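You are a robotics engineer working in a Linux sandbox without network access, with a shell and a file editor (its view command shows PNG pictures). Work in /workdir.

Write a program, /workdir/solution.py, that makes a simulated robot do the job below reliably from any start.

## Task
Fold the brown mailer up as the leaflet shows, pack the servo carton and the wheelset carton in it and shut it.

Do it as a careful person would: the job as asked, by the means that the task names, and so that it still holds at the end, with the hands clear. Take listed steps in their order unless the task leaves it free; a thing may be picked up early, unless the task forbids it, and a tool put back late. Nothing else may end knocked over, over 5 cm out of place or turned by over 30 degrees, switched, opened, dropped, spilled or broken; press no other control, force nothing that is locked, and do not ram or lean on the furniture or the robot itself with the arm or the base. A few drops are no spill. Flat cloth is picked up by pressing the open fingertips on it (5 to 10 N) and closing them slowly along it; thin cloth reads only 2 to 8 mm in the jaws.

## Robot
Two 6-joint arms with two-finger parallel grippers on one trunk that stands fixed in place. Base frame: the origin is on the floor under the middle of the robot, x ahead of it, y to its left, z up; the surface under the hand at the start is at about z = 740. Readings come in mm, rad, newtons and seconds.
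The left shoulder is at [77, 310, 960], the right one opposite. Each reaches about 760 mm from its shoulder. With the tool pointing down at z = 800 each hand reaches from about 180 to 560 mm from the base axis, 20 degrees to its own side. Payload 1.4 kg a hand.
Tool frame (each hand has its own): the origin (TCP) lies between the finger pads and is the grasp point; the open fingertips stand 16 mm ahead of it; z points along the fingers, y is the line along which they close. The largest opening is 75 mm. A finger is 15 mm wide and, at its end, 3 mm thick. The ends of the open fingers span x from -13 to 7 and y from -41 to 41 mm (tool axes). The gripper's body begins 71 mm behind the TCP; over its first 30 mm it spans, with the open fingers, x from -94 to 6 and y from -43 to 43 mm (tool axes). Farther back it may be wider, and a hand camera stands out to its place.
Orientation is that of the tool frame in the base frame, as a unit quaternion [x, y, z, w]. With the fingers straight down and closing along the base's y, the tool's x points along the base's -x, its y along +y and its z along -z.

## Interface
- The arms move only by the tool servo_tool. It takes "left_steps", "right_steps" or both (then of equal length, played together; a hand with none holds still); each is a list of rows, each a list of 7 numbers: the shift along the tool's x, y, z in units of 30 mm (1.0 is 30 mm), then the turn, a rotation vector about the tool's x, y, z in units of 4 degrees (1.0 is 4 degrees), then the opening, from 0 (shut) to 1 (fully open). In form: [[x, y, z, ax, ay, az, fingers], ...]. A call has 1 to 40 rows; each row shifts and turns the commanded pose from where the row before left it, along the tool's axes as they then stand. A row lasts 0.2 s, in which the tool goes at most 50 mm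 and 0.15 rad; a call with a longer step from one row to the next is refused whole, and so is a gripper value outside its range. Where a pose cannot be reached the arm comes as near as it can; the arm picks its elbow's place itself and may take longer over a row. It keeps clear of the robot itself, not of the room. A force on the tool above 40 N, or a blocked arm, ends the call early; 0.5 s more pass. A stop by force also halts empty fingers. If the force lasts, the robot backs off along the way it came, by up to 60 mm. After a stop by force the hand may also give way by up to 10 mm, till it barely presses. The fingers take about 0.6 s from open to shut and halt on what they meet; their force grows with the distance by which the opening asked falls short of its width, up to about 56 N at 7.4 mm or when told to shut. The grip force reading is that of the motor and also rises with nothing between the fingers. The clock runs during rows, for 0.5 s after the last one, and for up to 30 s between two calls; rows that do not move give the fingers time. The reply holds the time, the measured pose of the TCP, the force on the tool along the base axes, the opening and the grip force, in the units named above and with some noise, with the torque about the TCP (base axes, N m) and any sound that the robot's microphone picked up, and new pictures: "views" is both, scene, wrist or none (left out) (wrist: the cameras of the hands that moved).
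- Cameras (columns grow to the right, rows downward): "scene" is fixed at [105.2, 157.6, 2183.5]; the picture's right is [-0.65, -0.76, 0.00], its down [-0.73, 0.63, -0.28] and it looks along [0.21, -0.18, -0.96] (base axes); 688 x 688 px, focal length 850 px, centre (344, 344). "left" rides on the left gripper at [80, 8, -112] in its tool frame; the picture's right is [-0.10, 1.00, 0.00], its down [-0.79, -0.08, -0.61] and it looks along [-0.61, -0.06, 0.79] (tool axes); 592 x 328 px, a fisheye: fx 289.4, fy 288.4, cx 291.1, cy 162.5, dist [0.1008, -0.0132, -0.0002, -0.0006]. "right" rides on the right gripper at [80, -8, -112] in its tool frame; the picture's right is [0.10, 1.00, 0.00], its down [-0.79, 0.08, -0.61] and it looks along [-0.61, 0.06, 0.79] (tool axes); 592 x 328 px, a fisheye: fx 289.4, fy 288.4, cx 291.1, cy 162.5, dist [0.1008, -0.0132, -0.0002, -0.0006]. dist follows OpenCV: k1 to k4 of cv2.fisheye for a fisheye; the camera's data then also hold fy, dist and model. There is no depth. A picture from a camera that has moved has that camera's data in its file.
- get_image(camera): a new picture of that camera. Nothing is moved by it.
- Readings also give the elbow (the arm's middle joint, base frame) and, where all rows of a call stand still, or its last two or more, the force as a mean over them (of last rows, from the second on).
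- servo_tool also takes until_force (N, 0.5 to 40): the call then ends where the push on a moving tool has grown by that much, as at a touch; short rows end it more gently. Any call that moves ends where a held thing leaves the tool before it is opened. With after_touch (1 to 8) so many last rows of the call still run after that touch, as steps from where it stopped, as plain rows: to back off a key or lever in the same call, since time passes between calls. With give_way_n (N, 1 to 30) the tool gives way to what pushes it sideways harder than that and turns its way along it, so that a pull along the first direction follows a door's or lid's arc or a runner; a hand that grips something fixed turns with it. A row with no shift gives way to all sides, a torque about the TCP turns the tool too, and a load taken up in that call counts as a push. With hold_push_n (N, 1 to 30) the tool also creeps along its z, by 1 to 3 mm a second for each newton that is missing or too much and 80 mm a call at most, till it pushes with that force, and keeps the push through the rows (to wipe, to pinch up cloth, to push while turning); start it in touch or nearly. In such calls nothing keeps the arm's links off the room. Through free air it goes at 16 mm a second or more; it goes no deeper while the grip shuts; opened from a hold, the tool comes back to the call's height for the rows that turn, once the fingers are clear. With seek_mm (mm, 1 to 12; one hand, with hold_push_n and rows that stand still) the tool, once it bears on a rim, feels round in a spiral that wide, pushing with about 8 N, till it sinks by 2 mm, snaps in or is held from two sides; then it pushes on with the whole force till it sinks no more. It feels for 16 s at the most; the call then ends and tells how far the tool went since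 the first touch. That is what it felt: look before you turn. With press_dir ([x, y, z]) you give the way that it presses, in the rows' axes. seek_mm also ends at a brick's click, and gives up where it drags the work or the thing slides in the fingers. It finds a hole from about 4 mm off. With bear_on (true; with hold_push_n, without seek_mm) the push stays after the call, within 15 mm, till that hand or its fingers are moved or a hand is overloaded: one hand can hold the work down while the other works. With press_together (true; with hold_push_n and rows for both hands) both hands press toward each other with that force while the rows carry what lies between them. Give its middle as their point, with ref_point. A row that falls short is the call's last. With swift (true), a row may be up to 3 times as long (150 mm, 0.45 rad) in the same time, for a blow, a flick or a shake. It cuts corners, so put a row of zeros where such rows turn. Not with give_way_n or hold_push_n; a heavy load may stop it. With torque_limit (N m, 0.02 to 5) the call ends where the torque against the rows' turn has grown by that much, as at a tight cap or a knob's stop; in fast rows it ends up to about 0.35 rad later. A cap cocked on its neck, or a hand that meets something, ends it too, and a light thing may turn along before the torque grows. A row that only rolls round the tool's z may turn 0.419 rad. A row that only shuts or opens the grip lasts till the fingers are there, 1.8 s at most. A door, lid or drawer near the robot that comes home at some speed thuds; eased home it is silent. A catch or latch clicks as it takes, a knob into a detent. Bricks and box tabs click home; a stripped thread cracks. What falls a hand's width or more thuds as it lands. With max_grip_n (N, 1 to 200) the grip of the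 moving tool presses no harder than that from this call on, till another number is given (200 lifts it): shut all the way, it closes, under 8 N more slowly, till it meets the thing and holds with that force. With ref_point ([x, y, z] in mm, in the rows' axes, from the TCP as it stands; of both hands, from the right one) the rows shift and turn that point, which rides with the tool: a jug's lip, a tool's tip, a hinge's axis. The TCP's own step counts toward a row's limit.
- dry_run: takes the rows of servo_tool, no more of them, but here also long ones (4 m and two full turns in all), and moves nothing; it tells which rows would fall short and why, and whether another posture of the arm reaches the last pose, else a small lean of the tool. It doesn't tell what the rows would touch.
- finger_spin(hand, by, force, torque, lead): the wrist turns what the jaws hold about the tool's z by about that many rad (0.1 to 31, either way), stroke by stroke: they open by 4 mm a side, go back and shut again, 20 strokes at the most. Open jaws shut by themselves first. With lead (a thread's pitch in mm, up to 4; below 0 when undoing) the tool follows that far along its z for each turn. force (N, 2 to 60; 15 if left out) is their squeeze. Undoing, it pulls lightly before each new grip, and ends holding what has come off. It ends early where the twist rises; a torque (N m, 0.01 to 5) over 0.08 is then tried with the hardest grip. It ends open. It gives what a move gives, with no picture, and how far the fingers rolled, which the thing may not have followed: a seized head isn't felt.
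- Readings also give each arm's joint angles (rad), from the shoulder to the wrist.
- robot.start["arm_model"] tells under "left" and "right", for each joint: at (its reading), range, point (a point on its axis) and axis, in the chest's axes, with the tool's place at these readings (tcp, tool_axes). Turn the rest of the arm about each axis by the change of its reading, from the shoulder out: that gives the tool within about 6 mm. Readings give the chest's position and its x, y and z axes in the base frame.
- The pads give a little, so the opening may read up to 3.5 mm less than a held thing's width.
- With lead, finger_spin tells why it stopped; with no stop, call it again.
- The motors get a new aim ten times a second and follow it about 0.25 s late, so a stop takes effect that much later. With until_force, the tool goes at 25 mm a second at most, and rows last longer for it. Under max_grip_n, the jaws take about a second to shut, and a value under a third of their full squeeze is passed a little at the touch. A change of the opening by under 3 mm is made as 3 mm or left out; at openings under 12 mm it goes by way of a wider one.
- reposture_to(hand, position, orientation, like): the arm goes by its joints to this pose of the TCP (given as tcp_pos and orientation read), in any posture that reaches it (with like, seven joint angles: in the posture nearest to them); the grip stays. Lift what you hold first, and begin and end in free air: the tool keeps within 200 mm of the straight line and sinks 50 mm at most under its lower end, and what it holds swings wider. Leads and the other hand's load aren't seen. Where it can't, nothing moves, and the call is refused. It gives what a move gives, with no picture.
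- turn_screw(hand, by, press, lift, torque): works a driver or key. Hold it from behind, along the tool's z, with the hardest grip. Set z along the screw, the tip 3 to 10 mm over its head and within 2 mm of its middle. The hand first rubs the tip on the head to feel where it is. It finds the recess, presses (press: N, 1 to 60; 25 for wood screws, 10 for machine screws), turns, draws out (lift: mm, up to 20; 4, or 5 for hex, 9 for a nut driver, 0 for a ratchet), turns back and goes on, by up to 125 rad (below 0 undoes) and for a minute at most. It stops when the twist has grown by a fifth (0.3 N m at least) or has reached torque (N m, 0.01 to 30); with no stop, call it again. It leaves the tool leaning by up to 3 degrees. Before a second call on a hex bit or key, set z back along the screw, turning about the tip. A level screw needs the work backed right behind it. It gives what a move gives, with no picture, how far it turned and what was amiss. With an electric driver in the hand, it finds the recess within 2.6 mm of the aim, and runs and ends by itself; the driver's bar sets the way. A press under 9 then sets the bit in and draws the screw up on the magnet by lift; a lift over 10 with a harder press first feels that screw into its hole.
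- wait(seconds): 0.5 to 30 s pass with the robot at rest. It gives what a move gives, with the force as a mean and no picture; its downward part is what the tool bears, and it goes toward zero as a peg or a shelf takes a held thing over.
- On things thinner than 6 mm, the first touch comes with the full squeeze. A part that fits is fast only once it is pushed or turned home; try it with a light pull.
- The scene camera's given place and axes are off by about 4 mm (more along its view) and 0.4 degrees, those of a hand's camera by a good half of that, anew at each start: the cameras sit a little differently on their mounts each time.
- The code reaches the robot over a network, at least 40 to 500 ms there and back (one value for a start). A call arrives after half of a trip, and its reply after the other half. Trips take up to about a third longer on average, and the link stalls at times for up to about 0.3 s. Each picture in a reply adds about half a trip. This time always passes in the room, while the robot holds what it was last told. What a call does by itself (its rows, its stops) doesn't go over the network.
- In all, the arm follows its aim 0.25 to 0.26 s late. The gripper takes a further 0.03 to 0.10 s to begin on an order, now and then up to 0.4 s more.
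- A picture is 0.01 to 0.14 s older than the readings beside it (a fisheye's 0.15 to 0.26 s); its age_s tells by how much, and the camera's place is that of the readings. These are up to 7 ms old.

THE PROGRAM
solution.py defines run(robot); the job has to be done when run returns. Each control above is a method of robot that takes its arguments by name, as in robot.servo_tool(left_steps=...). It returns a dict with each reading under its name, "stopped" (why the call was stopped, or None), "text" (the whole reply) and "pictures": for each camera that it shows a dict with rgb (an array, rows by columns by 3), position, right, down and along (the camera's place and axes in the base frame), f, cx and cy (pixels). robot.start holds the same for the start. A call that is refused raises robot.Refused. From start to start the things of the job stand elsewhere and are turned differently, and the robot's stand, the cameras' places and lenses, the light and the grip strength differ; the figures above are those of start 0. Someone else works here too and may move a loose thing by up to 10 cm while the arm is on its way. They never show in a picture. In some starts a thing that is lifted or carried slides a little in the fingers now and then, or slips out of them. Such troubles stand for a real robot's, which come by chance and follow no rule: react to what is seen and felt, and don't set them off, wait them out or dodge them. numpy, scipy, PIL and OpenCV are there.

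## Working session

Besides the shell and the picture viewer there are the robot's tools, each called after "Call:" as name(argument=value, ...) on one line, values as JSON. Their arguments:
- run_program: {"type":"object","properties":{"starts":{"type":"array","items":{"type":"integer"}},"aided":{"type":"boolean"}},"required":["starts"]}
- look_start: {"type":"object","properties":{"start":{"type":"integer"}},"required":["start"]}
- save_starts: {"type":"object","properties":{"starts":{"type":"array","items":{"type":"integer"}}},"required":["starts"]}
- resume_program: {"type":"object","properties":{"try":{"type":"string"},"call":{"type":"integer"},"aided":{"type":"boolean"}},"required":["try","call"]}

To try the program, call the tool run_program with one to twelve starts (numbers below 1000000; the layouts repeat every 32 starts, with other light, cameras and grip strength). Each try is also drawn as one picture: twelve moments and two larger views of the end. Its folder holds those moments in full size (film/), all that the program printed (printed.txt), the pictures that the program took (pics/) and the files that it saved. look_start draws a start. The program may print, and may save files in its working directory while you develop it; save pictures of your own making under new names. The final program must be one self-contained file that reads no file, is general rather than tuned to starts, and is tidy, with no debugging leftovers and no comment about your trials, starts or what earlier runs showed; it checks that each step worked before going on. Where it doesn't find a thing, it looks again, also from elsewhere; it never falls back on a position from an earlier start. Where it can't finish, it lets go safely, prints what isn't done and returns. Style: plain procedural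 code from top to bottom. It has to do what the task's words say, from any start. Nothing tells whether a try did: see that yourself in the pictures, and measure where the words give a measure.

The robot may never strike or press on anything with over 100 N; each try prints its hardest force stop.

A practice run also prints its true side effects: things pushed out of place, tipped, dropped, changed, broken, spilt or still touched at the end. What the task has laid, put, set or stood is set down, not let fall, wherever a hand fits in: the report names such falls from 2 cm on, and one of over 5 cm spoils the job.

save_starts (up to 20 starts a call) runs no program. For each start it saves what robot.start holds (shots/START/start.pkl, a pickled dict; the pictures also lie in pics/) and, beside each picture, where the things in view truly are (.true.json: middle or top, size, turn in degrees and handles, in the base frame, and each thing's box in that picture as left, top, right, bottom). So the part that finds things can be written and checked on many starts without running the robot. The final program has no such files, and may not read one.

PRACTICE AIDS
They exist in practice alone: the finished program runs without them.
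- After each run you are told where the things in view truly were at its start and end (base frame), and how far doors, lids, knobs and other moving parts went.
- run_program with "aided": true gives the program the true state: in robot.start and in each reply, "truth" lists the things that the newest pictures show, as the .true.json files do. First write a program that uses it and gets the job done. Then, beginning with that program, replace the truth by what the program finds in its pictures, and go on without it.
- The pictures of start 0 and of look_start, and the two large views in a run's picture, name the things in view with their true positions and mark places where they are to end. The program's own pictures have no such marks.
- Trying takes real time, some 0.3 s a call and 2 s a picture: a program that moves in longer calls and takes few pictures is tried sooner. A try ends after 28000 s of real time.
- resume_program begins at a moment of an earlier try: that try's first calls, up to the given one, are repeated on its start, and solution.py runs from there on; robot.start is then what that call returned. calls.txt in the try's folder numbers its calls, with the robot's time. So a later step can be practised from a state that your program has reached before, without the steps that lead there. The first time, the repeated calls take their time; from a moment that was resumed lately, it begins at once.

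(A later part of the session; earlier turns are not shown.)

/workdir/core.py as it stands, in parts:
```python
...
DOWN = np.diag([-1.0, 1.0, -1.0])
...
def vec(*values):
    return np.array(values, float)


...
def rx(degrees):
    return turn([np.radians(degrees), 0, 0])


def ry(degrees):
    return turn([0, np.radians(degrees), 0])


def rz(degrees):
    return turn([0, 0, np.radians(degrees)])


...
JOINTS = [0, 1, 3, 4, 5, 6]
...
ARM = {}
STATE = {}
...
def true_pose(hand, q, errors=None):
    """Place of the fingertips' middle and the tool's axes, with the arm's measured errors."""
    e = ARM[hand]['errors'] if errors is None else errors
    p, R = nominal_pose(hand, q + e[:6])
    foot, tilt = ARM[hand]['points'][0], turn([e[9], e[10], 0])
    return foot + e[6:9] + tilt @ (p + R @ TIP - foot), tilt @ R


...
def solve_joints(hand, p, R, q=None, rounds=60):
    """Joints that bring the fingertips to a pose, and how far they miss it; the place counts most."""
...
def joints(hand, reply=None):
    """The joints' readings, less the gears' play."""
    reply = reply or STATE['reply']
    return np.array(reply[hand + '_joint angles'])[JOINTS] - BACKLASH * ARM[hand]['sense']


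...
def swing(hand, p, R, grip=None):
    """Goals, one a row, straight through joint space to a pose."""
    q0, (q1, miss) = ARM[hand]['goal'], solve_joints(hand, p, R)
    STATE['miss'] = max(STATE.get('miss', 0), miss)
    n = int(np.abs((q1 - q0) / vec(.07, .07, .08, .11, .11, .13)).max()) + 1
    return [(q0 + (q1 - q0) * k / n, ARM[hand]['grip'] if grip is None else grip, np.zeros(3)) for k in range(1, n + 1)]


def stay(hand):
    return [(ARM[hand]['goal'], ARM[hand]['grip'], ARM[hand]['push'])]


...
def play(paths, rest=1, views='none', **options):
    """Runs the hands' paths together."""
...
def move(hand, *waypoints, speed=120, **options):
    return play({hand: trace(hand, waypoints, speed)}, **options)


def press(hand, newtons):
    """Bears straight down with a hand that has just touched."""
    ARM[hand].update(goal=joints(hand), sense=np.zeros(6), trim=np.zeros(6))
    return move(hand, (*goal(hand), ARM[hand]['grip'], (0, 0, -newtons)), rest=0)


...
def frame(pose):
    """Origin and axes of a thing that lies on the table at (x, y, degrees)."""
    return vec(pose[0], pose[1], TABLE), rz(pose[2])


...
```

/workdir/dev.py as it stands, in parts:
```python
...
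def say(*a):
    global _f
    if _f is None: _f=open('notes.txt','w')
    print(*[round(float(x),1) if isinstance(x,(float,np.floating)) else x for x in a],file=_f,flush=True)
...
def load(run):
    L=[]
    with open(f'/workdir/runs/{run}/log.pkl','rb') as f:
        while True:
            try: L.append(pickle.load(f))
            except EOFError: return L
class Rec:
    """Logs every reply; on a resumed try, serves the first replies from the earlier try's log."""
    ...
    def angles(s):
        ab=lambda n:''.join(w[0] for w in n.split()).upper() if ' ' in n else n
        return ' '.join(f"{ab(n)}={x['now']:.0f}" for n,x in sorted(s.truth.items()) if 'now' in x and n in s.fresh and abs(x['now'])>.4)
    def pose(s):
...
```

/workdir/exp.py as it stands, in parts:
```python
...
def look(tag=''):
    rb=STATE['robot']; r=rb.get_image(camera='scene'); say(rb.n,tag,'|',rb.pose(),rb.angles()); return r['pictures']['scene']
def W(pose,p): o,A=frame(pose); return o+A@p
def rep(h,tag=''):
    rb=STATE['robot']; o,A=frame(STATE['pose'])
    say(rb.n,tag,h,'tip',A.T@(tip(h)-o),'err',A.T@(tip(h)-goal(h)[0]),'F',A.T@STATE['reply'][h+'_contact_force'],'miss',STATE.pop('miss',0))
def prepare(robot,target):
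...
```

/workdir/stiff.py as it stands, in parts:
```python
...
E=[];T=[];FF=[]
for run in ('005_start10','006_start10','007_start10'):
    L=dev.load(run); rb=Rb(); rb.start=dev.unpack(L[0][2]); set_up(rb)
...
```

```bash
cd /workdir && sed -i "s/{x\['now'\]:.0f}/{x['now']:.1f}/; s/abs(x\['now'\])>.4/abs(x['now'])>.25/" dev.py && cat >> exp.py <<'EOF'

def unit(v): v=np.array(v,float); return v/np.linalg.norm(v)
def M(p): return W(STATE['pose'],np.array(p,float))
def MA(): return frame(STATE['pose'])[1]
def inM(p): o,A=frame(STATE['pose']); return A.T@(p-o)
def pad(h,side,r=None):
    r=r or STATE['reply']; p,R=true_pose(h,joints(h,r)); return p+R@vec(0,side*r[h+'_width']/2,0)
def wforce(h):
    """force on the tip from the wrist joints' deflection (includes friction)"""
    q=np.array(STATE['reply'][h+'_joint angles'])[JOINTS]
    return (ARM[h]['aim']-q)*1000
def unload(h,share=.7):
    arm=ARM[h]; q=joints(h); p,R=true_pose(h,q); q2,_=solve_joints(h,p+[0,0,1],R,q)
    s=np.clip((q2-q)/.001,-1,1)*share
    arm.update(goal=q,sense=s,trim=np.zeros(6),push=np.zeros(3))
    return play({h:stay(h)},rest=0)
EOF
cat > solution.py <<'EOF'
import sys; sys.path.insert(0,'/workdir')
from exp import *
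def run(robot):
    robot=Rec(robot,'005_start10',20)
    pose=prepare(robot,vec(380,0,-90))
    o,A=frame(pose)
    h='left'; R=rz(-70)@ry(-30)@DOWN
    play({h:swing(h,M((-20,0,60)),R,0)}); move(h,(M((-20,0,15)),R)); move(h,(M((-20,0,-3)),R),speed=40); rep(h,'hold')
    press(h,14); rep(h,'hold')
    h='right'
    def ori(b,g): return A@ry(b)@rx(g)@rz(90)@DOWN     # tool y = -x_m
    def tell(w,k={}):
        r=STATE['reply']
        say(robot.n,w,inM(pad(h,-1)),'F',A.T@r[h+'_contact_force'],'d',wforce(h),robot.angles() if 'views' in k else '',robot.pose(),STATE.pop('miss',0))
    def wp(x,z,b=10,g=20,f=(0,0),y=0): return (M((x,y,z))+ori(b,g)@vec(0,37.5,0),ori(b,g),1,A@vec(f[0],0,f[1]))
    say(ori(10,20))
    play({h:swing(h,*wp(230,60)[:3])})
    for top in (8,16,28):
        move(h,wp(230,8)); move(h,wp(230,-7),speed=30); tell('land')
        unload(h); tell('unload'); z=inM(pad(h,-1))[2]
        move(h,wp(221,z,f=(-4,-1)),speed=40,views='both',rest=2); tell('push',{'views':1})
        x=inM(pad(h,-1))[0]
        def arc_(a): a=np.radians(a); return wp(x-134*(1-np.cos(a))*1.1,z+134*np.sin(a),f=(-4*np.cos(a),-4*np.sin(a)+1),b=10)
        a0=0
        for a in (2,top/2,top):
            move(h,*[arc_(b) for b in np.linspace(a0,a,4)[1:]],speed=20,views='both',rest=2); tell(a,{'views':1}); a0=a
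        move(h,wp(245,z+134*np.sin(np.radians(top))-5),speed=60,views='scene'); tell('free',{'views':1})
        robot.wait(seconds=10); look('10 s')
EOF
```

```text
(no output)
```

Call:
resume_program(try="005_start10", call=20, aided=true)

```text
start 10: the program ran to its end; ended at 176 s after 35 calls; force stops 0; side effects: swap box is still touched; picture: runs/009_start10/film.png
truly, at the start (base frame, mm): brown mailer middle [396.0, -86.0, 741.0], turned -64.0 degrees; servo carton middle [446.0, 223.0, 750.0], turned -5.0 degrees; brown mailer inside top [399.0, -84.0, 743.0], turned -64.0 degrees; wheelset carton middle [441.0, -359.0, 749.0], turned 142.0 degrees; brown mailer left wall top middle [327.0, 55.0, 741.0], turned to 0.0 degrees (shut 90.0, open 0.0); brown mailer left inner wall middle [311.0, 87.0, 741.0], turned to 0.0 degrees (shut 90.0, open 0.0); brown mailer left front ear middle [271.0, -25.0, 741.0], turned to -0.0 degrees (shut 90.0, open 0.0); brown mailer left outer wall middle [342.0, 23.0, 741.0], turned to -0.0 degrees (shut 90.0, open 0.0); brown mailer right front ear middle [367.0, -221.0, 741.0], turned to -0.0 degrees (shut 90.0, open 0.0); brown mailer left back ear middle [424.0, 49.0, 741.0], turned to 0.0 degrees (shut 90.0, open 0.0); brown mailer front wall middle [318.0, -124.0, 741.0], turned to 0.0 degrees (shut 90.0, open 0.0); brown mailer right outer wall middle [449.0, -195.0, 741.0], turned to -0.0 degrees (shut 90.0, open 0.0); brown mailer right wall top middle [464.0, -227.0, 741.0], turned to 0.0 degrees (shut 90.0, open 0.0); brown mailer right inner wall middle [480.0, -258.0, 741.0], turned to 0.0 degrees (shut 90.0, open 0.0); brown mailer back wall middle [473.0, -48.0, 741.0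], turned to -0.0 degrees (shut 90.0, open 0.0); brown mailer left lid wing middle [505.0, 80.0, 741.0], turned to 0.0 degrees (shut 90.0, open 0.0)
truly, at the end (base frame, mm): brown mailer middle [396.0, -34.0, 741.0], turned -68.0 degrees; servo carton middle [446.0, 223.0, 750.0], turned -5.0 degrees; brown mailer inside top [399.0, -32.0, 743.0], turned -68.0 degrees; wheelset carton middle [441.0, -359.0, 749.0], turned 142.0 degrees; brown mailer right inner wall middle [467.0, -212.0, 743.0], turned to 0.4 degrees (shut 90.0, open 0.0); brown mailer front wall middle [316.0, -66.0, 742.0], turned to 0.0 degrees (shut 90.0, open 0.0); brown mailer right wall top middle [454.0, -179.0, 742.0], turned to 0.1 degrees (shut 90.0, open 0.0); brown mailer left outer wall middle [351.0, 79.0, 742.0], turned to 0.0 degrees (shut 90.0, open 0.0); brown mailer back wall middle [476.0, -1.0, 741.0], turned to -0.0 degrees (shut 90.0, open 0.0); brown mailer left front ear middle [276.0, 36.0, 742.0], turned to 0.0 degrees (shut 90.0, open 0.0); brown mailer right outer wall middle [441.0, -146.0, 742.0], turned to 0.7 degrees (shut 90.0, open 0.0); brown mailer left back ear middle [434.0, 99.0, 742.0], turned to 0.0 degrees (shut 90.0, open 0.0); brown mailer left wall top middle [337.0, 112.0, 742.0], turned to -0.0 degrees (shut 90.0, open 0.0); brown mailer right front ear middle [357.0, -166.0, 742.0], turned to 0.0 degrees (shut 90.0, open 0.0); brown mailer right back ear middle [515.0, -103.0, 742.0], turned to 0.0 degrees (shut 90.0, open 0.0); brown mailer left inner wall middle [324.0, 145.0, 742.0], turned to -0.0 degrees (shut 90.0, open 0.0)
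truly, parts that move: brown mailer left wall top turns from 90 (shut) to 0 (open) degrees: 0 at the start, 0 to 0 on the way, -0 at the end; brown mailer left inner wall turns from 90 (shut) to 0 (open) degrees: 0 at the start, 0 to 0 on the way, -0 at the end; brown mailer left front ear turns from 90 (shut) to 0 (open) degrees: -0 at the start, -0 to -0 on the way, 0 at the end; brown mailer left outer wall turns from 90 (shut) to 0 (open) degrees: -0 at the start, -0 to -0 on the way, 0 at the end; brown mailer right front ear turns from 90 (shut) to 0 (open) degrees: -0 at the start, -0 to -0 on the way, 0 at the end; brown mailer left back ear turns from 90 (shut) to 0 (open) degrees: 0 at the start, 0 to 0 on the way, 0 at the end; brown mailer front wall turns from 90 (shut) to 0 (open) degrees: 0 at the start, 0 to 0 on the way, 0 at the end; brown mailer right outer wall turns from 90 (shut) to 0 (open) degrees: -0 at the start, -0 to 13.4 on the way, 0.7 at the end
```

```bash
cd /workdir && cat runs/009_start10/notes.txt | cut -c1-220 | tail -n +15; python3 sheet.py 009_start10 27 40 r 3
```

```text
cal [395.1 -33.3 -68. ] [0.3, 3.7, 3.3, 5.5, 2.7, 3.3, 5.9, 3.0, 5.5, 2.9, 4.0]
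[-7.9  0.3 13.2 -1.8  2.  80.4  0.   0.3  0.4  5.4 -1.   1.  -0.9 -1.7  1.1  2.5 -0. ]
[-11.8  -7.5  31.3 -24.3 -33.8 -33.1   0.6  -0.6   0.8  -4.   -1.2   0.8   1.5  -2.5   4.2   0.4  -0.6]
23 hold left tip [-20.   -4.6   3.7] err [-0.  -4.6  6.7] F [-2.5 -1.7  9. ] miss 0.0
24 hold left tip [-21.5  -7.2   2.2] err [-1.5 -2.5 -1.5] F [ 0.8  0.1 11.6] miss 0
[[-0.9 -0.4  0.3]
 [-0.3  0.9  0.3]
 [-0.3  0.2 -0.9]]
27 land [226.   -1.   -0.9] F [ 0.1 -0.5  6.5] d [ -2.5  37.9  11.6 -30.   -8.1   5.8]  [396. -34. -68.] 0.0
28 unload [225.2  -0.5  -0.6] F [ 0.6  2.1 -0.1] d [ -2.5 -13.6  -4.2   6.6  -1.1  -1.5]  [396. -34. -68.] 0
29 push [221.2  -0.4  -0.3] F [5.8 5.3 0. ] d [ 26.  -12.4  22.4  10.7 -56.8  31.8]  [396. -34. -68.] 0.0
30 2 [221.1  -0.1   1.2] F [ 4.3  0.7 -3.2] d [ 24.8 -28.2  -7.4  38.4 -62.8  31.7] ROW=0.5 [396. -34. -68.] 0.0
31 4.0 [221.2   0.2   6.5] F [ 4.6  0.1 -3.1] d [ 26.3 -26.1 -13.5  39.  -61.9  31.3] RIW=0.6 ROW=2.1 RWT=0.8 [396. -34. -68.] 0.0
32 8 [220.6  -0.   17.5] F [ 4.3 -0.4 -2.3] d [ 27.7 -20.7 -11.6  33.5 -59.7  31.5] RIW=3.5 ROW=4.1 RWT=3.8 [396. -34. -68.] 0.0
33 free [242.2  -3.   11.7] F [-1.6 -4.6  0.9] d [ -2.2  21.  -20.3   6.5   5.2 -10.6] RIW=0.8 RWT=0.7 [396. -34. -68.] 0.0
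35 10 s | [396. -34. -68.] RIW=0.8 RWT=0.7
37 land [229.5  -1.4  -0.7] F [-0.6 -3.5  6.8] d [  4.5  39.9   7.6 -23.    8.5   3.8]  [396. -34. -68.] 0.0
38 unload [231.2  -1.4  -0.5] F [-0.7 -0.8  0.9] d [  3.5 -13.6  -5.2   8.6  -1.   -1.5]  [396. -34. -68.] 0
39 push [222.4  -0.9  -1.1] F [5.8 3.6 1.4] d [ 26.  -14.5  22.5  12.7 -64.8  26.8] RIW=0.8 RWT=0.7 [396. -34. -68.] 0.0
40 2 [220.2   0.6   1. ] F [ 1.7 -0.5 -3.2] d [ 14.4 -32.3  -6.9  32.5 -63.   13. ] RIW=0.8 ROW=0.4 RWT=0.7 [396. -34. -68.] 0.0
41 8.0 [220.5   0.1  17. ] F [ 4.5  0.5 -3.2] d [ 27.  -20.7 -14.5  38.6 -53.8  27.7] RIW=3.3 ROW=4.6 RWT=3.7 [396. -34. -68.] 0.0
42 16 [216.3   0.4  35.2] F [ 3.3 -0.4 -2. ] d [ 27.2 -19.5 -11.4  36.7 -47.9  32.7] RIW=7.7 ROW=8.4 RWT=8.3 [396. -34. -68.] 0.0
43 free [245.5  -3.5  30.2] F [-1.4 -5.7  0.4] d [  2.6  21.5 -20.4   7.2  -0.8  -6.8]  [396. -34. -68.] 0.0
45 10 s | [396. -34. -68.] 
47 land [229.9  -1.7  -1.1] F [0.5 0.2 7.1] d [  4.5  35.9  14.6 -32.    6.5   5.8]  [396. -34. -68.] 0.0
48 unload [230.5  -0.8  -0.5] F [ 0.2  1.4 -0.2] d [  1.5 -13.6  -3.2   7.6   1.   -1.5]  [396. -34. -68.] 0
49 push [221.3  -1.4  -0.4] F [ 5.3  5.6 -0.5] d [ 26.  -10.7  18.4  13.  -59.8  26.8]  [396. -34. -68.] 0.0
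50 2 [221.4   0.1   2.3] F [ 4.2 -1.4 -4.5] d [ 23.1 -26.4  -7.3  36.  -66.5  24.6] ROW=1.1 [396. -34. -68.] 0.0
51 14.0 [217.8   0.3  29.9] F [ 3.4 -0.7 -2.9] d [ 26.9 -25.3  -6.2  33.2 -58.1  27.4] RIW=6.0 ROW=6.8 RWT=6.5 [396. -34. -68.] 0.0
52 28 [204.1  -0.3  59.2] F [ 3.8  0.2 -2.5] d [ 26.4 -22.5  -7.8  33.2 -41.8  30.9] RIW=13.8 ROW=13.4 RWT=14.7 [396. -34. -68.] 0.0
53 free [245.4  -0.7  55.3] F [-2.9 -6.2  0.4] d [ 0.3 11.6 -7.5  4.3 -0.9 -6.1] RIW=0.4 ROW=0.7 [396. -34. -68.] 0.0
55 10 s | [396. -34. -68.] RIW=0.4 ROW=0.7
```

View /workdir/v/a.png

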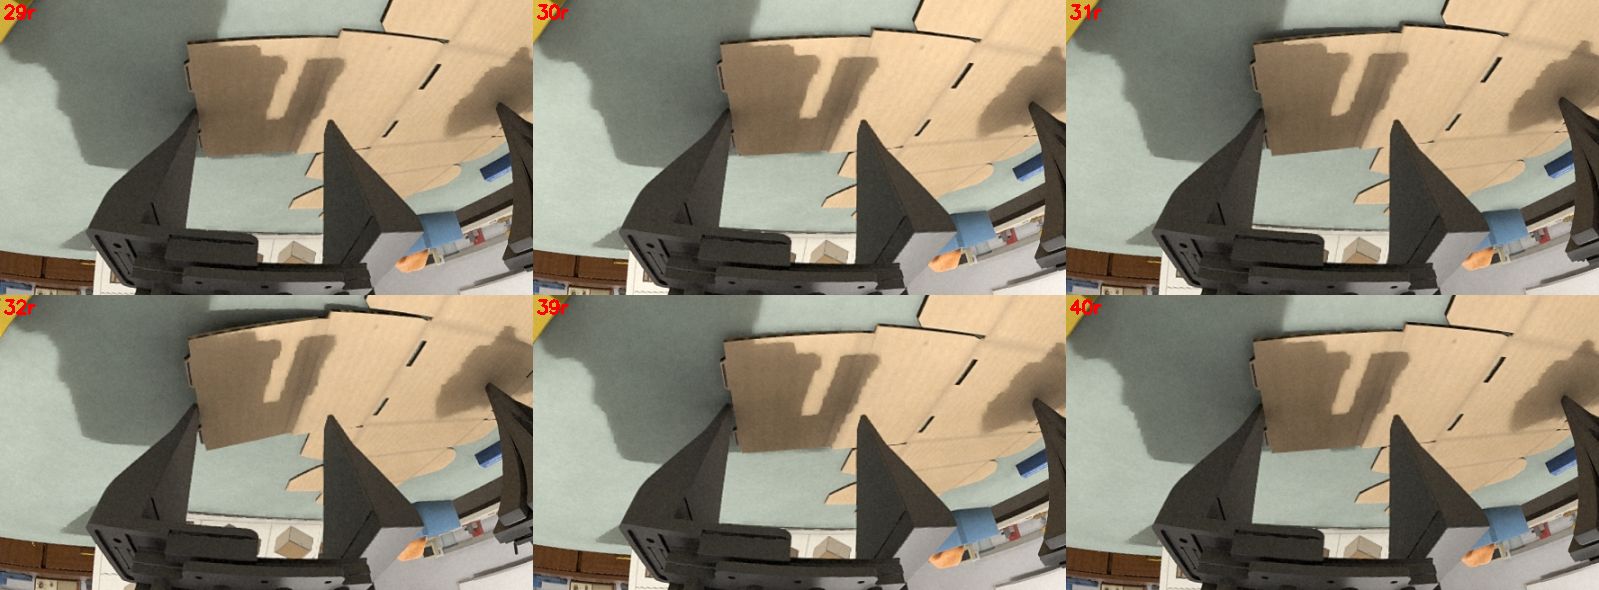

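```bash
cd /workdir && cat > solution.py <<'EOF'
import sys; sys.path.insert(0,'/workdir')
from exp import *
def run(robot):
    robot=Rec(robot,'005_start10',20)
    pose=prepare(robot,vec(380,0,-90))
    o,A=frame(pose)
    h='left'; R=rz(-70)@ry(-40)@DOWN
    play({h:swing(h,M((-30,0,60)),R,0)}); move(h,(M((-30,0,15)),R)); move(h,(M((-30,0,-3)),R),speed=40); rep(h,'hold')
    press(h,14); rep(h,'hold')
    h='right'
    def ori(b,g): return A@ry(b)@rx(g)@rz(90)@DOWN     # tool y = -x_m
    def tell(w,k={}):
        r=STATE['reply']
        say(robot.n,w,inM(pad(h,-1)),'F',A.T@r[h+'_contact_force'],'d',wforce(h),robot.angles() if 'views' in k else '',robot.pose(),STATE.pop('miss',0))
    def wp(x,z,b=10,g=20,f=(0,0),y=0,w=1): return (M((x,y,z))+ori(b,g)@vec(0,37.5*w,0),ori(b,g),w,A@vec(f[0],0,f[1]))
    play({h:swing(h,*wp(230,60)[:3])})
    V={'views':1}
    for top in (24,34):
        move(h,wp(230,8)); move(h,wp(230,-7),speed=30); tell('land')
        unload(h); tell('unload'); z=inM(pad(h,-1))[2]
        move(h,wp(221,z,f=(-4,-1)),speed=40); tell('push')
        x=inM(pad(h,-1))[0]
        def arc_(a):
            a=np.radians(a); k=np.arange(1,4)*a; L=vec(65.3,6.7,64)
            return wp(x-136+L@np.cos(k),z+L@np.sin(k),f=(-4*np.cos(min(3*a,1.3)),1-2*np.sin(min(3*a,1.3))),b=10)
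        move(h,*[arc_(b) for b in (1,2,3)],speed=20)
        move(h,*[arc_(b) for b in np.linspace(3,20,6)[1:]],speed=50,views='both'); tell(20,V)
        move(h,*[arc_(b) for b in np.linspace(20,top,4)[1:]],speed=50,views='both'); tell(top,V)
        move(h,wp(200,95),wp(250,70),speed=60,views='scene'); tell('free',V)
        robot.wait(seconds=10); look('10 s')
        if robot.truth['right outer wall']['now']>4: break
    move(h,wp(260,70,b=50,g=0,w=0),wp(250,6,b=55,g=0,w=0),views='both'); tell('low',V)
    def on(a,r=50): a=np.radians(a); return wp(88+r*np.cos(a)+3*np.sin(a),max(6,1.5+r*np.sin(a)-3*np.cos(a)),b=55,g=0,w=0)
    for top in (45,60,90,110,130):
        move(h,*[on(a) for a in np.linspace(20,top,6)],speed=80,views='both'); tell(top,V)
        move(h,*[on(a) for a in np.linspace(top,10,6)],speed=80,views='scene'); tell('free',V)
        robot.wait(seconds=10); look('10 s')
    robot.wait(seconds=30); look('30 s')
    robot.wait(seconds=30); look('30 s')
EOF
```

```text
(no output)
```

Call:
resume_program(try="005_start10", call=20, aided=true)

```text
start 10: the program ran to its end; ended at 300 s after 50 calls; force stops 0; side effects: swap box is still touched; picture: runs/010_start10/film.png
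truly, at the start (base frame, mm): brown mailer middle [396.0, -86.0, 741.0], turned -64.0 degrees; servo carton middle [446.0, 223.0, 750.0], turned -5.0 degrees; brown mailer inside top [399.0, -84.0, 743.0], turned -64.0 degrees; wheelset carton middle [441.0, -359.0, 749.0], turned 142.0 degrees; brown mailer left wall top middle [327.0, 55.0, 741.0], turned to 0.0 degrees (shut 90.0, open 0.0); brown mailer left inner wall middle [311.0, 87.0, 741.0], turned to 0.0 degrees (shut 90.0, open 0.0); brown mailer left front ear middle [271.0, -25.0, 741.0], turned to -0.0 degrees (shut 90.0, open 0.0); brown mailer left outer wall middle [342.0, 23.0, 741.0], turned to -0.0 degrees (shut 90.0, open 0.0); brown mailer right front ear middle [367.0, -221.0, 741.0], turned to -0.0 degrees (shut 90.0, open 0.0); brown mailer left back ear middle [424.0, 49.0, 741.0], turned to 0.0 degrees (shut 90.0, open 0.0); brown mailer front wall middle [318.0, -124.0, 741.0], turned to 0.0 degrees (shut 90.0, open 0.0); brown mailer right outer wall middle [449.0, -195.0, 741.0], turned to -0.0 degrees (shut 90.0, open 0.0); brown mailer right wall top middle [464.0, -227.0, 741.0], turned to 0.0 degrees (shut 90.0, open 0.0); brown mailer right inner wall middle [480.0, -258.0, 741.0], turned to 0.0 degrees (shut 90.0, open 0.0); brown mailer back wall middle [473.0, -48.0, 741.0], turned to -0.0 degrees (shut 90.0, open 0.0); brown mailer left lid wing middle [505.0, 80.0, 741.0], turned to 0.0 degrees (shut 90.0, open 0.0)
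truly, at the end (base frame, mm): brown mailer middle [399.0, -38.0, 741.0], turned -68.0 degrees; servo carton middle [446.0, 223.0, 750.0], turned -5.0 degrees; brown mailer inside top [403.0, -36.0, 743.0], turned -68.0 degrees; wheelset carton middle [441.0, -359.0, 749.0], turned 142.0 degrees; brown mailer right wall top middle [458.0, -183.0, 742.0], turned to -0.4 degrees (shut 90.0, open 0.0); brown mailer right outer wall middle [444.0, -150.0, 742.0], turned to 0.2 degrees (shut 90.0, open 0.0); brown mailer right inner wall middle [471.0, -216.0, 742.0], turned to -0.1 degrees (shut 90.0, open 0.0); brown mailer left outer wall middle [354.0, 75.0, 742.0], turned to 0.0 degrees (shut 90.0, open 0.0); brown mailer right back ear middle [519.0, -107.0, 742.0], turned to 0.0 degrees (shut 90.0, open 0.0); brown mailer front wall middle [319.0, -70.0, 742.0], turned to 0.0 degrees (shut 90.0, open 0.0); brown mailer right front ear middle [361.0, -170.0, 742.0], turned to 0.0 degrees (shut 90.0, open 0.0); brown mailer back wall middle [479.0, -5.0, 741.0], turned to -0.0 degrees (shut 90.0, open 0.0); brown mailer left front ear middle [279.0, 31.0, 742.0], turned to 0.0 degrees (shut 90.0, open 0.0); brown mailer left back ear middle [437.0, 95.0, 742.0], turned to 0.0 degrees (shut 90.0, open 0.0); brown mailer left wall top middle [340.0, 108.0, 742.0], turned to -0.0 degrees (shut 90.0, open 0.0); brown mailer left inner wall middle [327.0, 140.0, 742.0], turned to -0.0 degrees (shut 90.0, open 0.0)
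truly, parts that move: brown mailer left wall top turns from 90 (shut) to 0 (open) degrees: 0 at the start, 0 to 0 on the way, -0 at the end; brown mailer left inner wall turns from 90 (shut) to 0 (open) degrees: 0 at the start, 0 to 0 on the way, -0 at the end; brown mailer left front ear turns from 90 (shut) to 0 (open) degrees: -0 at the start, -0 to -0 on the way, 0 at the end; brown mailer left outer wall turns from 90 (shut) to 0 (open) degrees: -0 at the start, -0 to -0 on the way, 0 at the end; brown mailer right front ear turns from 90 (shut) to 0 (open) degrees: -0 at the start, -0 to -0 on the way, 0 at the end; brown mailer left back ear turns from 90 (shut) to 0 (open) degrees: 0 at the start, 0 to 0 on the way, 0 at the end; brown mailer front wall turns from 90 (shut) to 0 (open) degrees: 0 at the start, 0 to 0 on the way, 0 at the end; brown mailer right outer wall turns from 90 (shut) to 0 (open) degrees: -0 at the start, -0 to 3.1 on the way, 0.2 at the end
```

```bash
cd /workdir && cat runs/010_start10/notes.txt | cut -c1-220 | tail -n +18; python3 sheet.py 010_start10 30 60 r 4
```

```text
23 hold left tip [-24.1  -1.4   5.1] err [ 5.9 -1.4  8.1] F [-0.5 -0.8  6.2] miss 0.0
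24 hold left tip [-27.5  -4.6   1.3] err [-3.4 -3.2 -3.7] F [ 0.4  0.2 11.6] miss 0
27 land [226.6  -0.4   1.9] F [-0.2 -1.1  6.5] d [ -0.5  42.9  16.6 -39.   -6.1   3.8]  [399. -38. -68.] 0.0
28 unload [225.4   0.1   2. ] F [ 0.5  2.2 -0.3] d [ -2.5 -13.6  -5.5   7.6   0.9  -1.5]  [399. -38. -68.] 0
29 push [216.2   0.4   2.9] F [ 3.6  4.8 -0.1] d [ 18.9  -9.9  20.9  11.7 -47.8  20.8]  [399. -38. -68.] 0.0
31 20 [168.4  -5.6  78. ] F [ 1.2 -0.4 -4. ] d [  8.7 -25.1 -17.7  10.7  11.9   9.8]  [399. -38. -68.] 0.0
32 24 [158.2  -6.   87.6] F [-0.2 -2.2 -3.1] d [  6.6 -28.4 -14.1   5.1   8.1   9. ]  [399. -38. -68.] 0.0
33 free [249.9  -1.8  68.4] F [-2.6 -5.5 -0.9] d [ -5.5  19.9 -19.6  -6.7 -14.3 -11.8]  [399. -38. -68.] 0.0
35 10 s | [399. -38. -68.] 
37 land [229.5  -1.   -1.3] F [ 0.7 -2.1  7.7] d [  3.5  35.9  12.6 -26.    6.5   2.8]  [399. -38. -68.] 0.0
38 unload [230.1  -0.3  -0.7] F [-1.2 -1.4 -0.2] d [  0.5 -13.6  -3.1   6.6  -1.   -0.5]  [399. -38. -68.] 0
39 push [226.3  -0.5  -0.7] F [6.4 4.3 1.6] d [ 33.  -14.   23.6  14.2 -66.8  34.8]  [399. -38. -68.] 0.0
41 20 [177.9  -7.2  74.3] F [ 0.2 -0.2 -2.7] d [  7.4 -21.3 -27.1  17.1   8.9   7.3] RIW=-1.0 ROW=1.0 RWT=-1.0 [399. -38. -68.] 0.0
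42 34 [127.8  -5.9  98.9] F [ 0.1  0.3 -2.6] d [  3.7 -23.6 -17.1   6.2   8.4   6.9] RIW=-1.0 ROW=1.0 RWT=-1.0 [399. -38. -68.] 0.0
43 free [250.5  -3.9  65.9] F [-2.5 -6.4  0.2] d [ -2.5  17.9 -26.6  -3.7 -12.3  -4.8] RIW=-1.0 ROW=1.0 RWT=-1.0 [399. -38. -68.] 0.0
45 10 s | [399. -38. -68.] RIW=-1.0 ROW=1.0 RWT=-1.0
46 low [250.7  -3.4   2.1] F [-5.2 -8.7  2.4] d [  5.6   4.1   4.7   0.8 -18.2  -9.1] RIW=-1.0 ROW=1.0 RWT=-1.0 [399. -38. -68.] 12.9
47 45 [127.3  -3.4  29.4] F [ 3.8  6.2 -3.4] d [  9.8 -35.5  17.3 -16.4 -16.3  14.2] RWT=-0.4 [399. -38. -68.] 0.0
48 free [139.    1.3   7.2] F [-5.4 -9.   2.3] d [-3.  18.8 -8.  -2.1 11.6 -4. ] RWT=-0.4 [399. -38. -68.] 0.0
50 10 s | [399. -38. -68.] RWT=-0.4
51 60 [117.6  -3.1  37.5] F [ 4.4  8.8 -2.9] d [ 10.4 -32.5  10.1  -8.6 -15.2  11. ] RWT=-0.4 [399. -38. -68.] 0.0
52 free [139.3   0.9   8.2] F [-4.8 -8.5  3.4] d [ -1.   24.7 -17.9   1.5  13.6  -8. ] RWT=-0.4 [399. -38. -68.] 0.0
54 10 s | [399. -38. -68.] RWT=-0.4
55 90 [91.9 -3.5 47.6] F [ 3.8  8.2 -3.1] d [  6.4 -31.8  17.3 -21.5 -19.6  10.8] RWT=-0.4 [399. -38. -68.] 0.0
56 free [138.6   0.8   9.1] F [-4.7 -8.1  2.9] d [ -3.   30.6 -24.7  13.9  11.6 -10.9] RWT=-0.4 [399. -38. -68.] 0.0
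58 10 s | [399. -38. -68.] RWT=-0.4
59 110 [73.  -3.8 45.7] F [ 3.8  7.4 -2.6] d [  3.4 -28.2   9.3 -15.4 -15.   14.6] RWT=-0.4 [399. -38. -68.] 0.0
60 free [138.3   1.8   7.6] F [-5.6 -8.8  3.1] d [ -4.   21.7 -12.9  16.5  13.6 -10. ] RWT=-0.4 [399. -38. -68.] 0.0
62 10 s | [399. -38. -68.] RWT=-0.4
63 130 [58.6 -3.6 35.7] F [ 3.5  7.2 -2.7] d [  5.4 -32.9  10.8 -11.2 -17.1  12. ] RWT=-0.4 [399. -38. -68.] 0.0
64 free [137.7   1.8   7.3] F [-5.3 -9.4  3. ] d [ -6.   12.7   3.2   4.4  11.6 -10.9] RWT=-0.4 [399. -38. -68.] 0.0
66 10 s | [399. -38. -68.] RWT=-0.4
68 30 s | [399. -38. -68.] RWT=-0.4
70 30 s | [399. -38. -68.] RWT=-0.4
```

View /workdir/v/a.png

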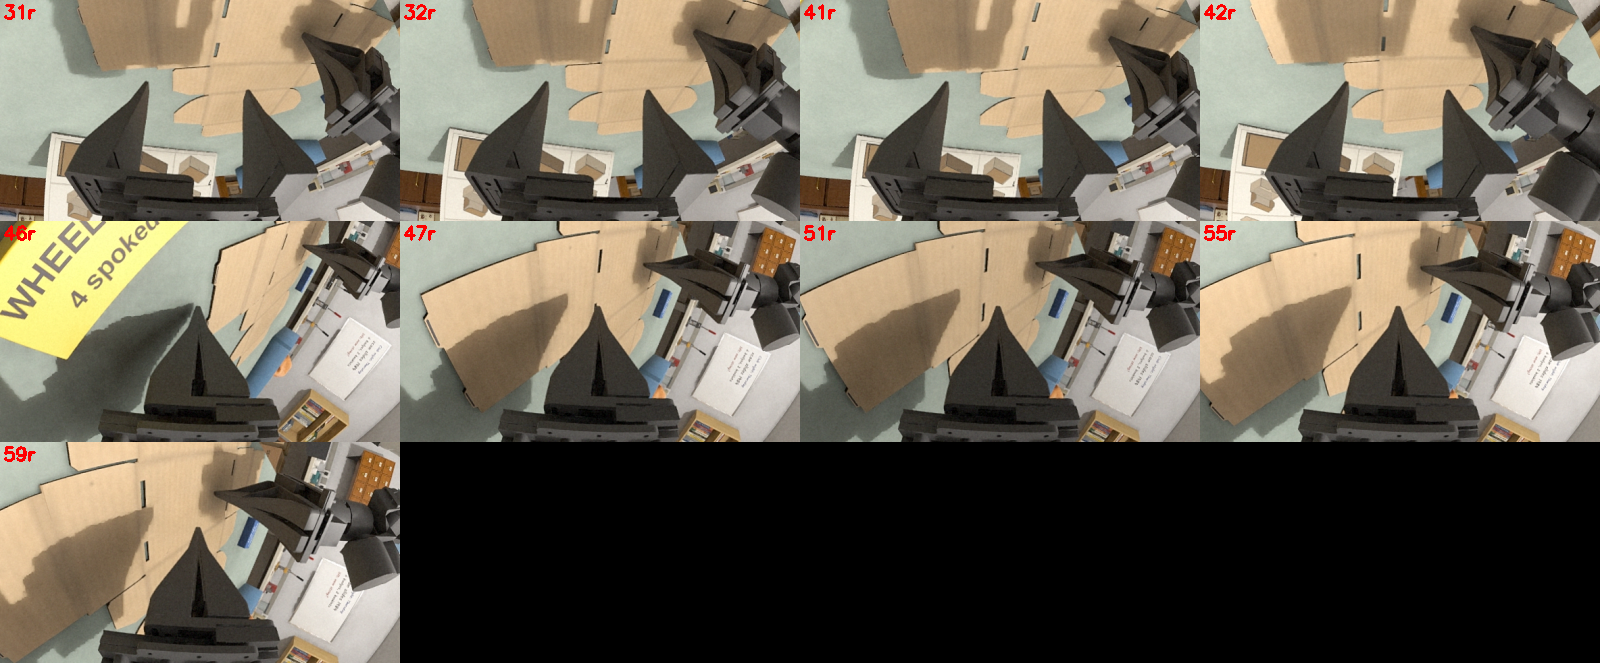

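```bash
cd /workdir && cat > an.py <<'EOF'
import sys,dev,core,numpy as np
from core import *
run=sys.argv[1]; L=dev.load(run)
for n in map(int,sys.argv[2:]):
    name,kw,r=L[n]
    print(n,name,r['t'],{k:np.array(v) for k,v in r.items() if k.endswith(('tcp_pos','contact_force'))})
    for k,v in kw.items():
        if 'steps' in k: print(k); print(np.round(np.array(v)*[30,30,30,4,4,4,75],1))
EOF
python3 an.py 010_start10 39 40 41; python3 an.py 009_start10 49 50 51 | head -40
```

```text
39 servo_tool 129.6 {'left_tcp_pos': array([381.7,  -6.6, 758.2]), 'left_contact_force': array([ 0.7,  0.1, 13.5]), 'right_tcp_pos': array([ 465.7, -209.8,  762.2]), 'right_contact_force': array([ 6.4, -4.3,  1.6])}
right_steps
[[ 5.5 13.   2.5 -1.4  0.5  0.2 75. ]
 [ 3.1  9.1  1.6 -1.3  0.6  0.  75. ]
 [ 3.4  9.6  1.6 -1.5  0.7  0.  75. ]
 [ 0.   0.   0.   0.   0.   0.  75. ]]
40 servo_tool 131.9 {'left_tcp_pos': array([381.6,  -6.6, 758.2]), 'left_contact_force': array([-0.1,  0.6, 14.6]), 'right_tcp_pos': array([ 465.7, -210.5,  774.9]), 'right_contact_force': array([ 1.4, -2.5, -2.9])}
right_steps
[[-7.6 -6.3 -7.4 -0.2 -0.7 -0.5 75. ]
 [-4.7  0.1 -3.3 -0.4 -0.7 -0.1 75. ]
 [-3.   0.2 -2.9 -0.5 -0.4 -0.1 75. ]
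 [-0.6  1.2 -2.   0.   0.   0.  75. ]
 [-0.6  1.1 -2.   0.   0.   0.  75. ]
 [-0.6  1.6 -1.9  0.   0.1  0.1 75. ]
 [-0.6  1.6 -1.9  0.   0.1  0.1 75. ]
 [ 0.   0.   0.   0.   0.   0.  75. ]]
41 servo_tool 134.9 {'left_tcp_pos': array([381.6,  -6.5, 758.2]), 'left_contact_force': array([ 0.2,  0.2, 13. ]), 'right_tcp_pos': array([ 440.4, -168.4,  840.2]), 'right_contact_force': array([-0.1, -0.3, -2.7])}
right_steps
[[-1.8  5.5 -6.1  0.3  0.2  0.2 75. ]
 [-1.7  1.8 -6.9  0.5  0.1  0.  75. ]
 [-1.7  2.7 -6.4  0.5  0.  -0.  75. ]
 [-1.8  3.4 -6.4  0.2  0.  -0.  75. ]
 [-1.7  4.  -5.8  0.2 -0.  -0.  75. ]
 [-1.6  4.  -5.8  0.2 -0.  -0.  75. ]
 [-1.5  4.5 -5.   0.3 -0.1 -0.  75. ]
 [-1.5  4.5 -5.1  0.3 -0.  -0.  75. ]
 [-1.3  4.9 -4.2  0.3 -0.1 -0.  75. ]
 [-1.3  4.9 -4.2  0.3 -0.1 -0.  75. ]
 [ 0.   0.   0.   0.   0.   0.  75. ]]
49 servo_tool 153.8 {'left_tcp_pos': array([381.7, -14. , 759.7]), 'left_contact_force': array([-0.2,  0.6, 14.3]), 'right_tcp_pos': array([ 463.1, -205.4,  762.8]), 'right_contact_force': array([ 7.2, -2.8, -0.5])}
right_steps
[[ 4.8 13.1  2.7 -1.4  0.3  0.2 75. ]
 [ 3.2  9.3  1.6 -1.3  0.6  0.1 75. ]
 [ 3.2  9.7  1.7 -1.4  0.6  0.1 75. ]
 [ 0.   0.   0.   0.   0.   0.  75. ]
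 [ 0.   0.   0.   0.   0.   0.  75. ]]
50 servo_tool 156.2 {'left_tcp_pos': array([381.7, -14. , 759.7]), 'left_contact_force': array([-0.6,  0.6, 14.8]), 'right_tcp_pos': array([ 463.3, -205.5,  765.2]), 'right_contact_force': array([ 0.3, -4.4, -4.5])}
right_steps
[[-1.7  0.3 -2.3 -0.1 -0.1 -0.  75. ]
 [-1.7  0.3 -2.4 -0.1 -0.1 -0.  75. ]
 [-3.2  0.1 -2.1 -0.1 -0.4 -0.1 75. ]
 [-2.9  0.3 -1.9  0.  -0.3 -0.1 75. ]
 [-3.   0.4 -2.   0.  -0.3 -0.1 75. ]
 [ 0.   0.   0.   0.   0.   0.  75. ]
 [ 0.   0.   0.   0.   0.   0.  75. ]]
51 servo_tool 159.3 {'left_tcp_pos': array([381.7, -14. , 759.8]), 'left_contact_force': array([ 0.2, -0.3, 13.8]), 'right_tcp_pos': array([ 461.8, -202.2,  793.4]), 'right_contact_force': array([ 0.6, -3.4, -2.9])}
right_steps
[[-2.8  1.6 -3.1  0.1 -0.2 -0.  75. ]
 [-0.6  0.9 -2.8  0.   0.1  0.  75. ]
 [-0.6  0.9 -2.8  0.   0.1  0.  75. ]
 [-0.6  1.  -2.7  0.   0.   0.  75. ]
 [-0.6  1.  -2.7  0.   0.   0.  75. ]
 [-0.6  1.  -2.7  0.   0.   0.  75. ]
 [-0.6  1.2 -2.6  0.   0.   0.  75. ]
 [-0.6  1.2 -2.6  0.   0.   0.  75. ]
 [-0.6  1.2 -2.6  0.   0.   0.  75. ]
 [ 0.   0.   0.   0.   0.   0.  75. ]
 [ 0.   0.   0.   0.   0.   0.  75. ]]
```

```bash
cd /workdir && python3 - <<'EOF'
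s=open('solution.py').read()
s=s.replace("press(h,14); rep(h,'hold')","press(h,16); rep(h,'hold'); look(); STATE['pose']=robot.pose()")
s=s.replace("f=(-4,-1)","f=(-6,-1)").replace("(-4*np.cos(min(3*a,1.3))","(-6*np.cos(min(3*a,1.2))").replace("speed=50,views","speed=25,views").replace("wp(230,","wp(232,").replace("x=inM(pad(h,-1))[0]","x=221")
s=s.replace("    move(h,wp(260,70","    if robot.truth['right outer wall']['now']<4: return\n    move(h,wp(260,70")
open('solution.py','w').write(s)
EOF
```

```text
(no output)
```

Call:
resume_program(try="005_start10", call=20, aided=true)

```text
start 10: the program ran to its end; ended at 307 s after 51 calls; force stops 0; side effects: swap box is still touched; picture: runs/011_start10/film.png
truly, at the start (base frame, mm): brown mailer middle [396.0, -86.0, 741.0], turned -64.0 degrees; servo carton middle [446.0, 223.0, 750.0], turned -5.0 degrees; brown mailer inside top [399.0, -84.0, 743.0], turned -64.0 degrees; wheelset carton middle [441.0, -359.0, 749.0], turned 142.0 degrees; brown mailer left wall top middle [327.0, 55.0, 741.0], turned to 0.0 degrees (shut 90.0, open 0.0); brown mailer left inner wall middle [311.0, 87.0, 741.0], turned to 0.0 degrees (shut 90.0, open 0.0); brown mailer left front ear middle [271.0, -25.0, 741.0], turned to -0.0 degrees (shut 90.0, open 0.0); brown mailer left outer wall middle [342.0, 23.0, 741.0], turned to -0.0 degrees (shut 90.0, open 0.0); brown mailer right front ear middle [367.0, -221.0, 741.0], turned to -0.0 degrees (shut 90.0, open 0.0); brown mailer left back ear middle [424.0, 49.0, 741.0], turned to 0.0 degrees (shut 90.0, open 0.0); brown mailer front wall middle [318.0, -124.0, 741.0], turned to 0.0 degrees (shut 90.0, open 0.0); brown mailer right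 outer wall middle [449.0, -195.0, 741.0], turned to -0.0 degrees (shut 90.0, open 0.0); brown mailer right wall top middle [464.0, -227.0, 741.0], turned to 0.0 degrees (shut 90.0, open 0.0); brown mailer right inner wall middle [480.0, -258.0, 741.0], turned to 0.0 degrees (shut 90.0, open 0.0); brown mailer back wall middle [473.0, -48.0, 741.0], turned to -0.0 degrees (shut 90.0, open 0.0); brown mailer left lid wing middle [505.0, 80.0, 741.0], turned to 0.0 degrees (shut 90.0, open 0.0)
truly, at the end (base frame, mm): brown mailer middle [399.0, -38.0, 741.0], turned -68.0 degrees; servo carton middle [446.0, 223.0, 750.0], turned -5.0 degrees; brown mailer inside top [402.0, -36.0, 743.0], turned -68.0 degrees; wheelset carton middle [441.0, -359.0, 749.0], turned 142.0 degrees; brown mailer right outer wall middle [437.0, -133.0, 771.0], turned to 63.2 degrees (shut 90.0, open 0.0); brown mailer right wall top middle [443.0, -147.0, 803.0], turned to 20.2 degrees (shut 90.0, open 0.0); brown mailer left outer wall middle [353.0, 74.0, 742.0], turned to 0.0 degrees (shut 90.0, open 0.0); brown mailer right inner wall middle [444.0, -150.0, 838.0], turned to 1.2 degrees (shut 90.0, open 0.0); brown mailer front wall middle [319.0, -70.0, 742.0], turned to 0.0 degrees (shut 90.0, open 0.0); brown mailer right back ear middle [518.0, -107.0, 742.0], turned to 0.0 degrees (shut 90.0, open 0.0); brown mailer back wall middle [479.0, -5.0, 741.0], turned to -0.0 degrees (shut 90.0, open 0.0); brown mailer right front ear middle [360.0, -170.0, 742.0], turned to 0.0 degrees (shut 90.0, open 0.0); brown mailer left front ear middle [279.0, 31.0, 742.0], turned to 0.0 degrees (shut 90.0, open 0.0); brown mailer left back ear middle [437.0, 95.0, 742.0], turned to 0.0 degrees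 (shut 90.0, open 0.0); brown mailer left wall top middle [340.0, 108.0, 742.0], turned to -0.0 degrees (shut 90.0, open 0.0); brown mailer left inner wall middle [327.0, 140.0, 742.0], turned to 0.0 degrees (shut 90.0, open 0.0)
truly, parts that move: brown mailer left wall top turns from 90 (shut) to 0 (open) degrees: 0 at the start, 0 to 0 on the way, -0 at the end; brown mailer left inner wall turns from 90 (shut) to 0 (open) degrees: 0 at the start, 0 to 0 on the way, 0 at the end; brown mailer left front ear turns from 90 (shut) to 0 (open) degrees: -0 at the start, -0 to -0 on the way, 0 at the end; brown mailer left outer wall turns from 90 (shut) to 0 (open) degrees: -0 at the start, -0 to -0 on the way, 0 at the end; brown mailer right front ear turns from 90 (shut) to 0 (open) degrees: -0 at the start, -0 to -0 on the way, 0 at the end; brown mailer left back ear turns from 90 (shut) to 0 (open) degrees: 0 at the start, 0 to 0 on the way, 0 at the end; brown mailer front wall turns from 90 (shut) to 0 (open) degrees: 0 at the start, 0 to 0 on the way, 0 at the end; brown mailer right outer wall turns from 90 (shut) to 0 (open) degrees: -0 at the start, -0 to 125.3 on the way, 63.2 at the end
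```

```bash
cd /workdir && cat runs/011_start10/notes.txt | cut -c1-220 | tail -n +18; python3 sheet.py 011_start10 30 62 r 4
```

```text
23 hold left tip [-25.   -1.7   4.7] err [ 5.  -1.7  7.7] F [-1.4 -1.1  7.9] miss 0.0
24 hold left tip [-26.9  -4.4   1.9] err [-1.9 -2.8 -2.9] F [-0.5 -1.4 14.1] miss 0
25  | [399. -38. -68.] 
28 land [229.5  -1.9  -1.4] F [-0.4 -0.2  7. ] d [  0.2  34.   17.2 -37.3 -11.3   4.7]  [399. -38. -68.] 0.0
29 unload [228.6  -0.1   0. ] F [ 0.7  2.4 -0.2] d [ -2.5 -11.6  -3.1   7.6   0.9  -1.5]  [399. -38. -68.] 0
30 push [219.4  -1.1  -0.8] F [ 7.4  5.  -0.2] d [ 37.6 -11.3  20.6  27.8 -81.9  37.8]  [399. -38. -68.] 0.0
32 20 [167.9  -4.9  74.8] F [ 1.2  0.7 -3.1] d [  9.  -30.4 -12.4  11.2  10.7  15. ] RIW=-1.6 RWT=9.7 [399. -38. -68.] 0.0
33 24 [158.5  -5.1  86.1] F [ 1.1 -0.5 -3. ] d [ 11.2 -26.2 -14.6   9.7  14.6  14.6] RIW=-1.6 RWT=9.7 [399. -38. -68.] 0.0
34 free [250.2  -2.7  68.1] F [-2.8 -5.7  0.7] d [ -3.5  17.2 -15.5 -13.9 -12.7 -11.8] RIW=-1.6 RWT=9.7 [399. -38. -68.] 0.0
36 10 s | [399. -38. -68.] RIW=-1.6 RWT=9.7
38 land [232.   -0.9  -1.2] F [ 1.  -1.9  8.3] d [  5.2  34.   17.2 -31.3   8.3   4.7]  [399. -38. -68.] 0.0
39 unload [232.4  -1.   -1. ] F [-0.5 -2.2  0.8] d [  0.5 -13.6  -5.1   6.6  -1.    0.5]  [399. -38. -68.] 0
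40 push [218.2   0.2  -0.6] F [6.8 5.2 2.2] d [ 34.7  -8.7  21.2  29.6 -81.9  30.8]  [399. -38. -68.] 0.0
42 20 [175.1   1.   76.4] F [ 1.5 -0.3 -3. ] d [ 17.  -25.7 -12.4  33.5  -3.3  24. ] RIW=12.5 ROW=20.6 RWT=34.7 [399. -38. -68.] 0.0
43 34 [125.2  -0.6 103.4] F [ 1.3  2.2 -1.5] d [ 16.2 -14.3 -14.5  17.8  -8.9  19.4] RIW=11.9 ROW=44.5 RWT=44.8 [399. -38. -68.] 0.0
44 free [251.9  -4.9  68.4] F [-1.9 -6.5  0.3] d [  3.5  26.2 -29.5  -6.9  -7.7  -2.8] RIW=0.9 ROW=17.4 RWT=19.7 [399. -38. -68.] 0.0
46 10 s | [399. -38. -68.] RIW=0.9 ROW=17.4 RWT=19.7
47 low [251.2  -4.1   4.7] F [-4.3 -7.1  2.1] d [  7.8   6.    9.4 -10.2 -15.9  -1.5] RIW=0.9 ROW=17.4 RWT=19.7 [399. -38. -68.] 13.8
48 45 [132.4  -4.   27.9] F [ 7.6  7.6 -3. ] d [ 18.6 -42.1  30.2 -24.2 -27.   20.6] RIW=0.9 ROW=37.2 RWT=19.5 [399. -38. -68.] 0.0
49 free [144.7   0.7   7.3] F [-0.6 -3.5  2.9] d [  8.1   4.7  22.4 -20.7   4.    3.1] RIW=3.6 ROW=20.1 RWT=26.9 [399. -38. -68.] 0.0
51 10 s | [399. -38. -68.] RIW=4.3 ROW=18.1 RWT=28.5
52 60 [123.8  -3.7  33.9] F [ 5.8  7.  -3.3] d [ 19.  -39.7  21.5 -10.9 -34.1  20.7] RIW=1.3 ROW=46.4 RWT=20.2 [399. -38. -68.] 0.0
53 free [142.9   1.2  10.8] F [-4.1 -8.   4.3] d [ 3.1 24.6 -0.5 -6.3  2.  -5.9] RIW=3.6 ROW=23.1 RWT=26.7 [399. -38. -68.] 0.0
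55 10 s | [399. -38. -68.] RIW=3.6 ROW=22.6 RWT=26.7
56 90 [99.7 -3.9 44.5] F [ 5.5  7.8 -3. ] d [ 16.5 -35.2  27.7 -25.1 -45.8  23. ] RIW=1.2 ROW=77.8 RWT=20.2 [399. -38. -68.] 0.0
57 free [143.1   2.5  12.3] F [-2.7 -5.9  3.5] d [  5.1  29.5  -5.2   4.6   9.  -10.8] RIW=1.6 ROW=28.8 RWT=21.5 [399. -38. -68.] 0.0
59 10 s | [399. -38. -68.] RIW=1.6 ROW=28.6 RWT=21.5
60 110 [79.4 -4.2 43.8] F [ 5.5  7.3 -1.7] d [ 13.1 -28.8  14.1 -19.2 -34.6  21.6] RIW=1.3 ROW=102.1 RWT=20.3 [399. -38. -68.] 0.0
61 free [138.8   0.4   6.8] F [-6.  -9.9  1.3] d [ -1.9  24.6 -23.4  20.8  13.   -9.9] RIW=1.3 ROW=50.1 RWT=20.3 [399. -38. -68.] 0.0
63 10 s | [399. -38. -68.] RIW=1.3 ROW=50.1 RWT=20.3
64 130 [63.6 -5.6 34.8] F [ 5.1  6.3 -2.1] d [ 14.8 -35.2  14.7 -25.5 -30.1  18.1] RIW=1.3 ROW=125.3 RWT=20.3 [399. -38. -68.] 0.0
65 free [138.5   1.5   7.2] F [-5.5 -9.5  3.2] d [-3.9 11.5  4.7  1.7 13.  -2.8] RIW=1.2 ROW=63.2 RWT=20.2 [399. -38. -68.] 0.0
67 10 s | [399. -38. -68.] RIW=1.2 ROW=63.2 RWT=20.2
69 30 s | [399. -38. -68.] RIW=1.2 ROW=63.2 RWT=20.2
71 30 s | [399. -38. -68.] RIW=1.2 ROW=63.2 RWT=20.2
```

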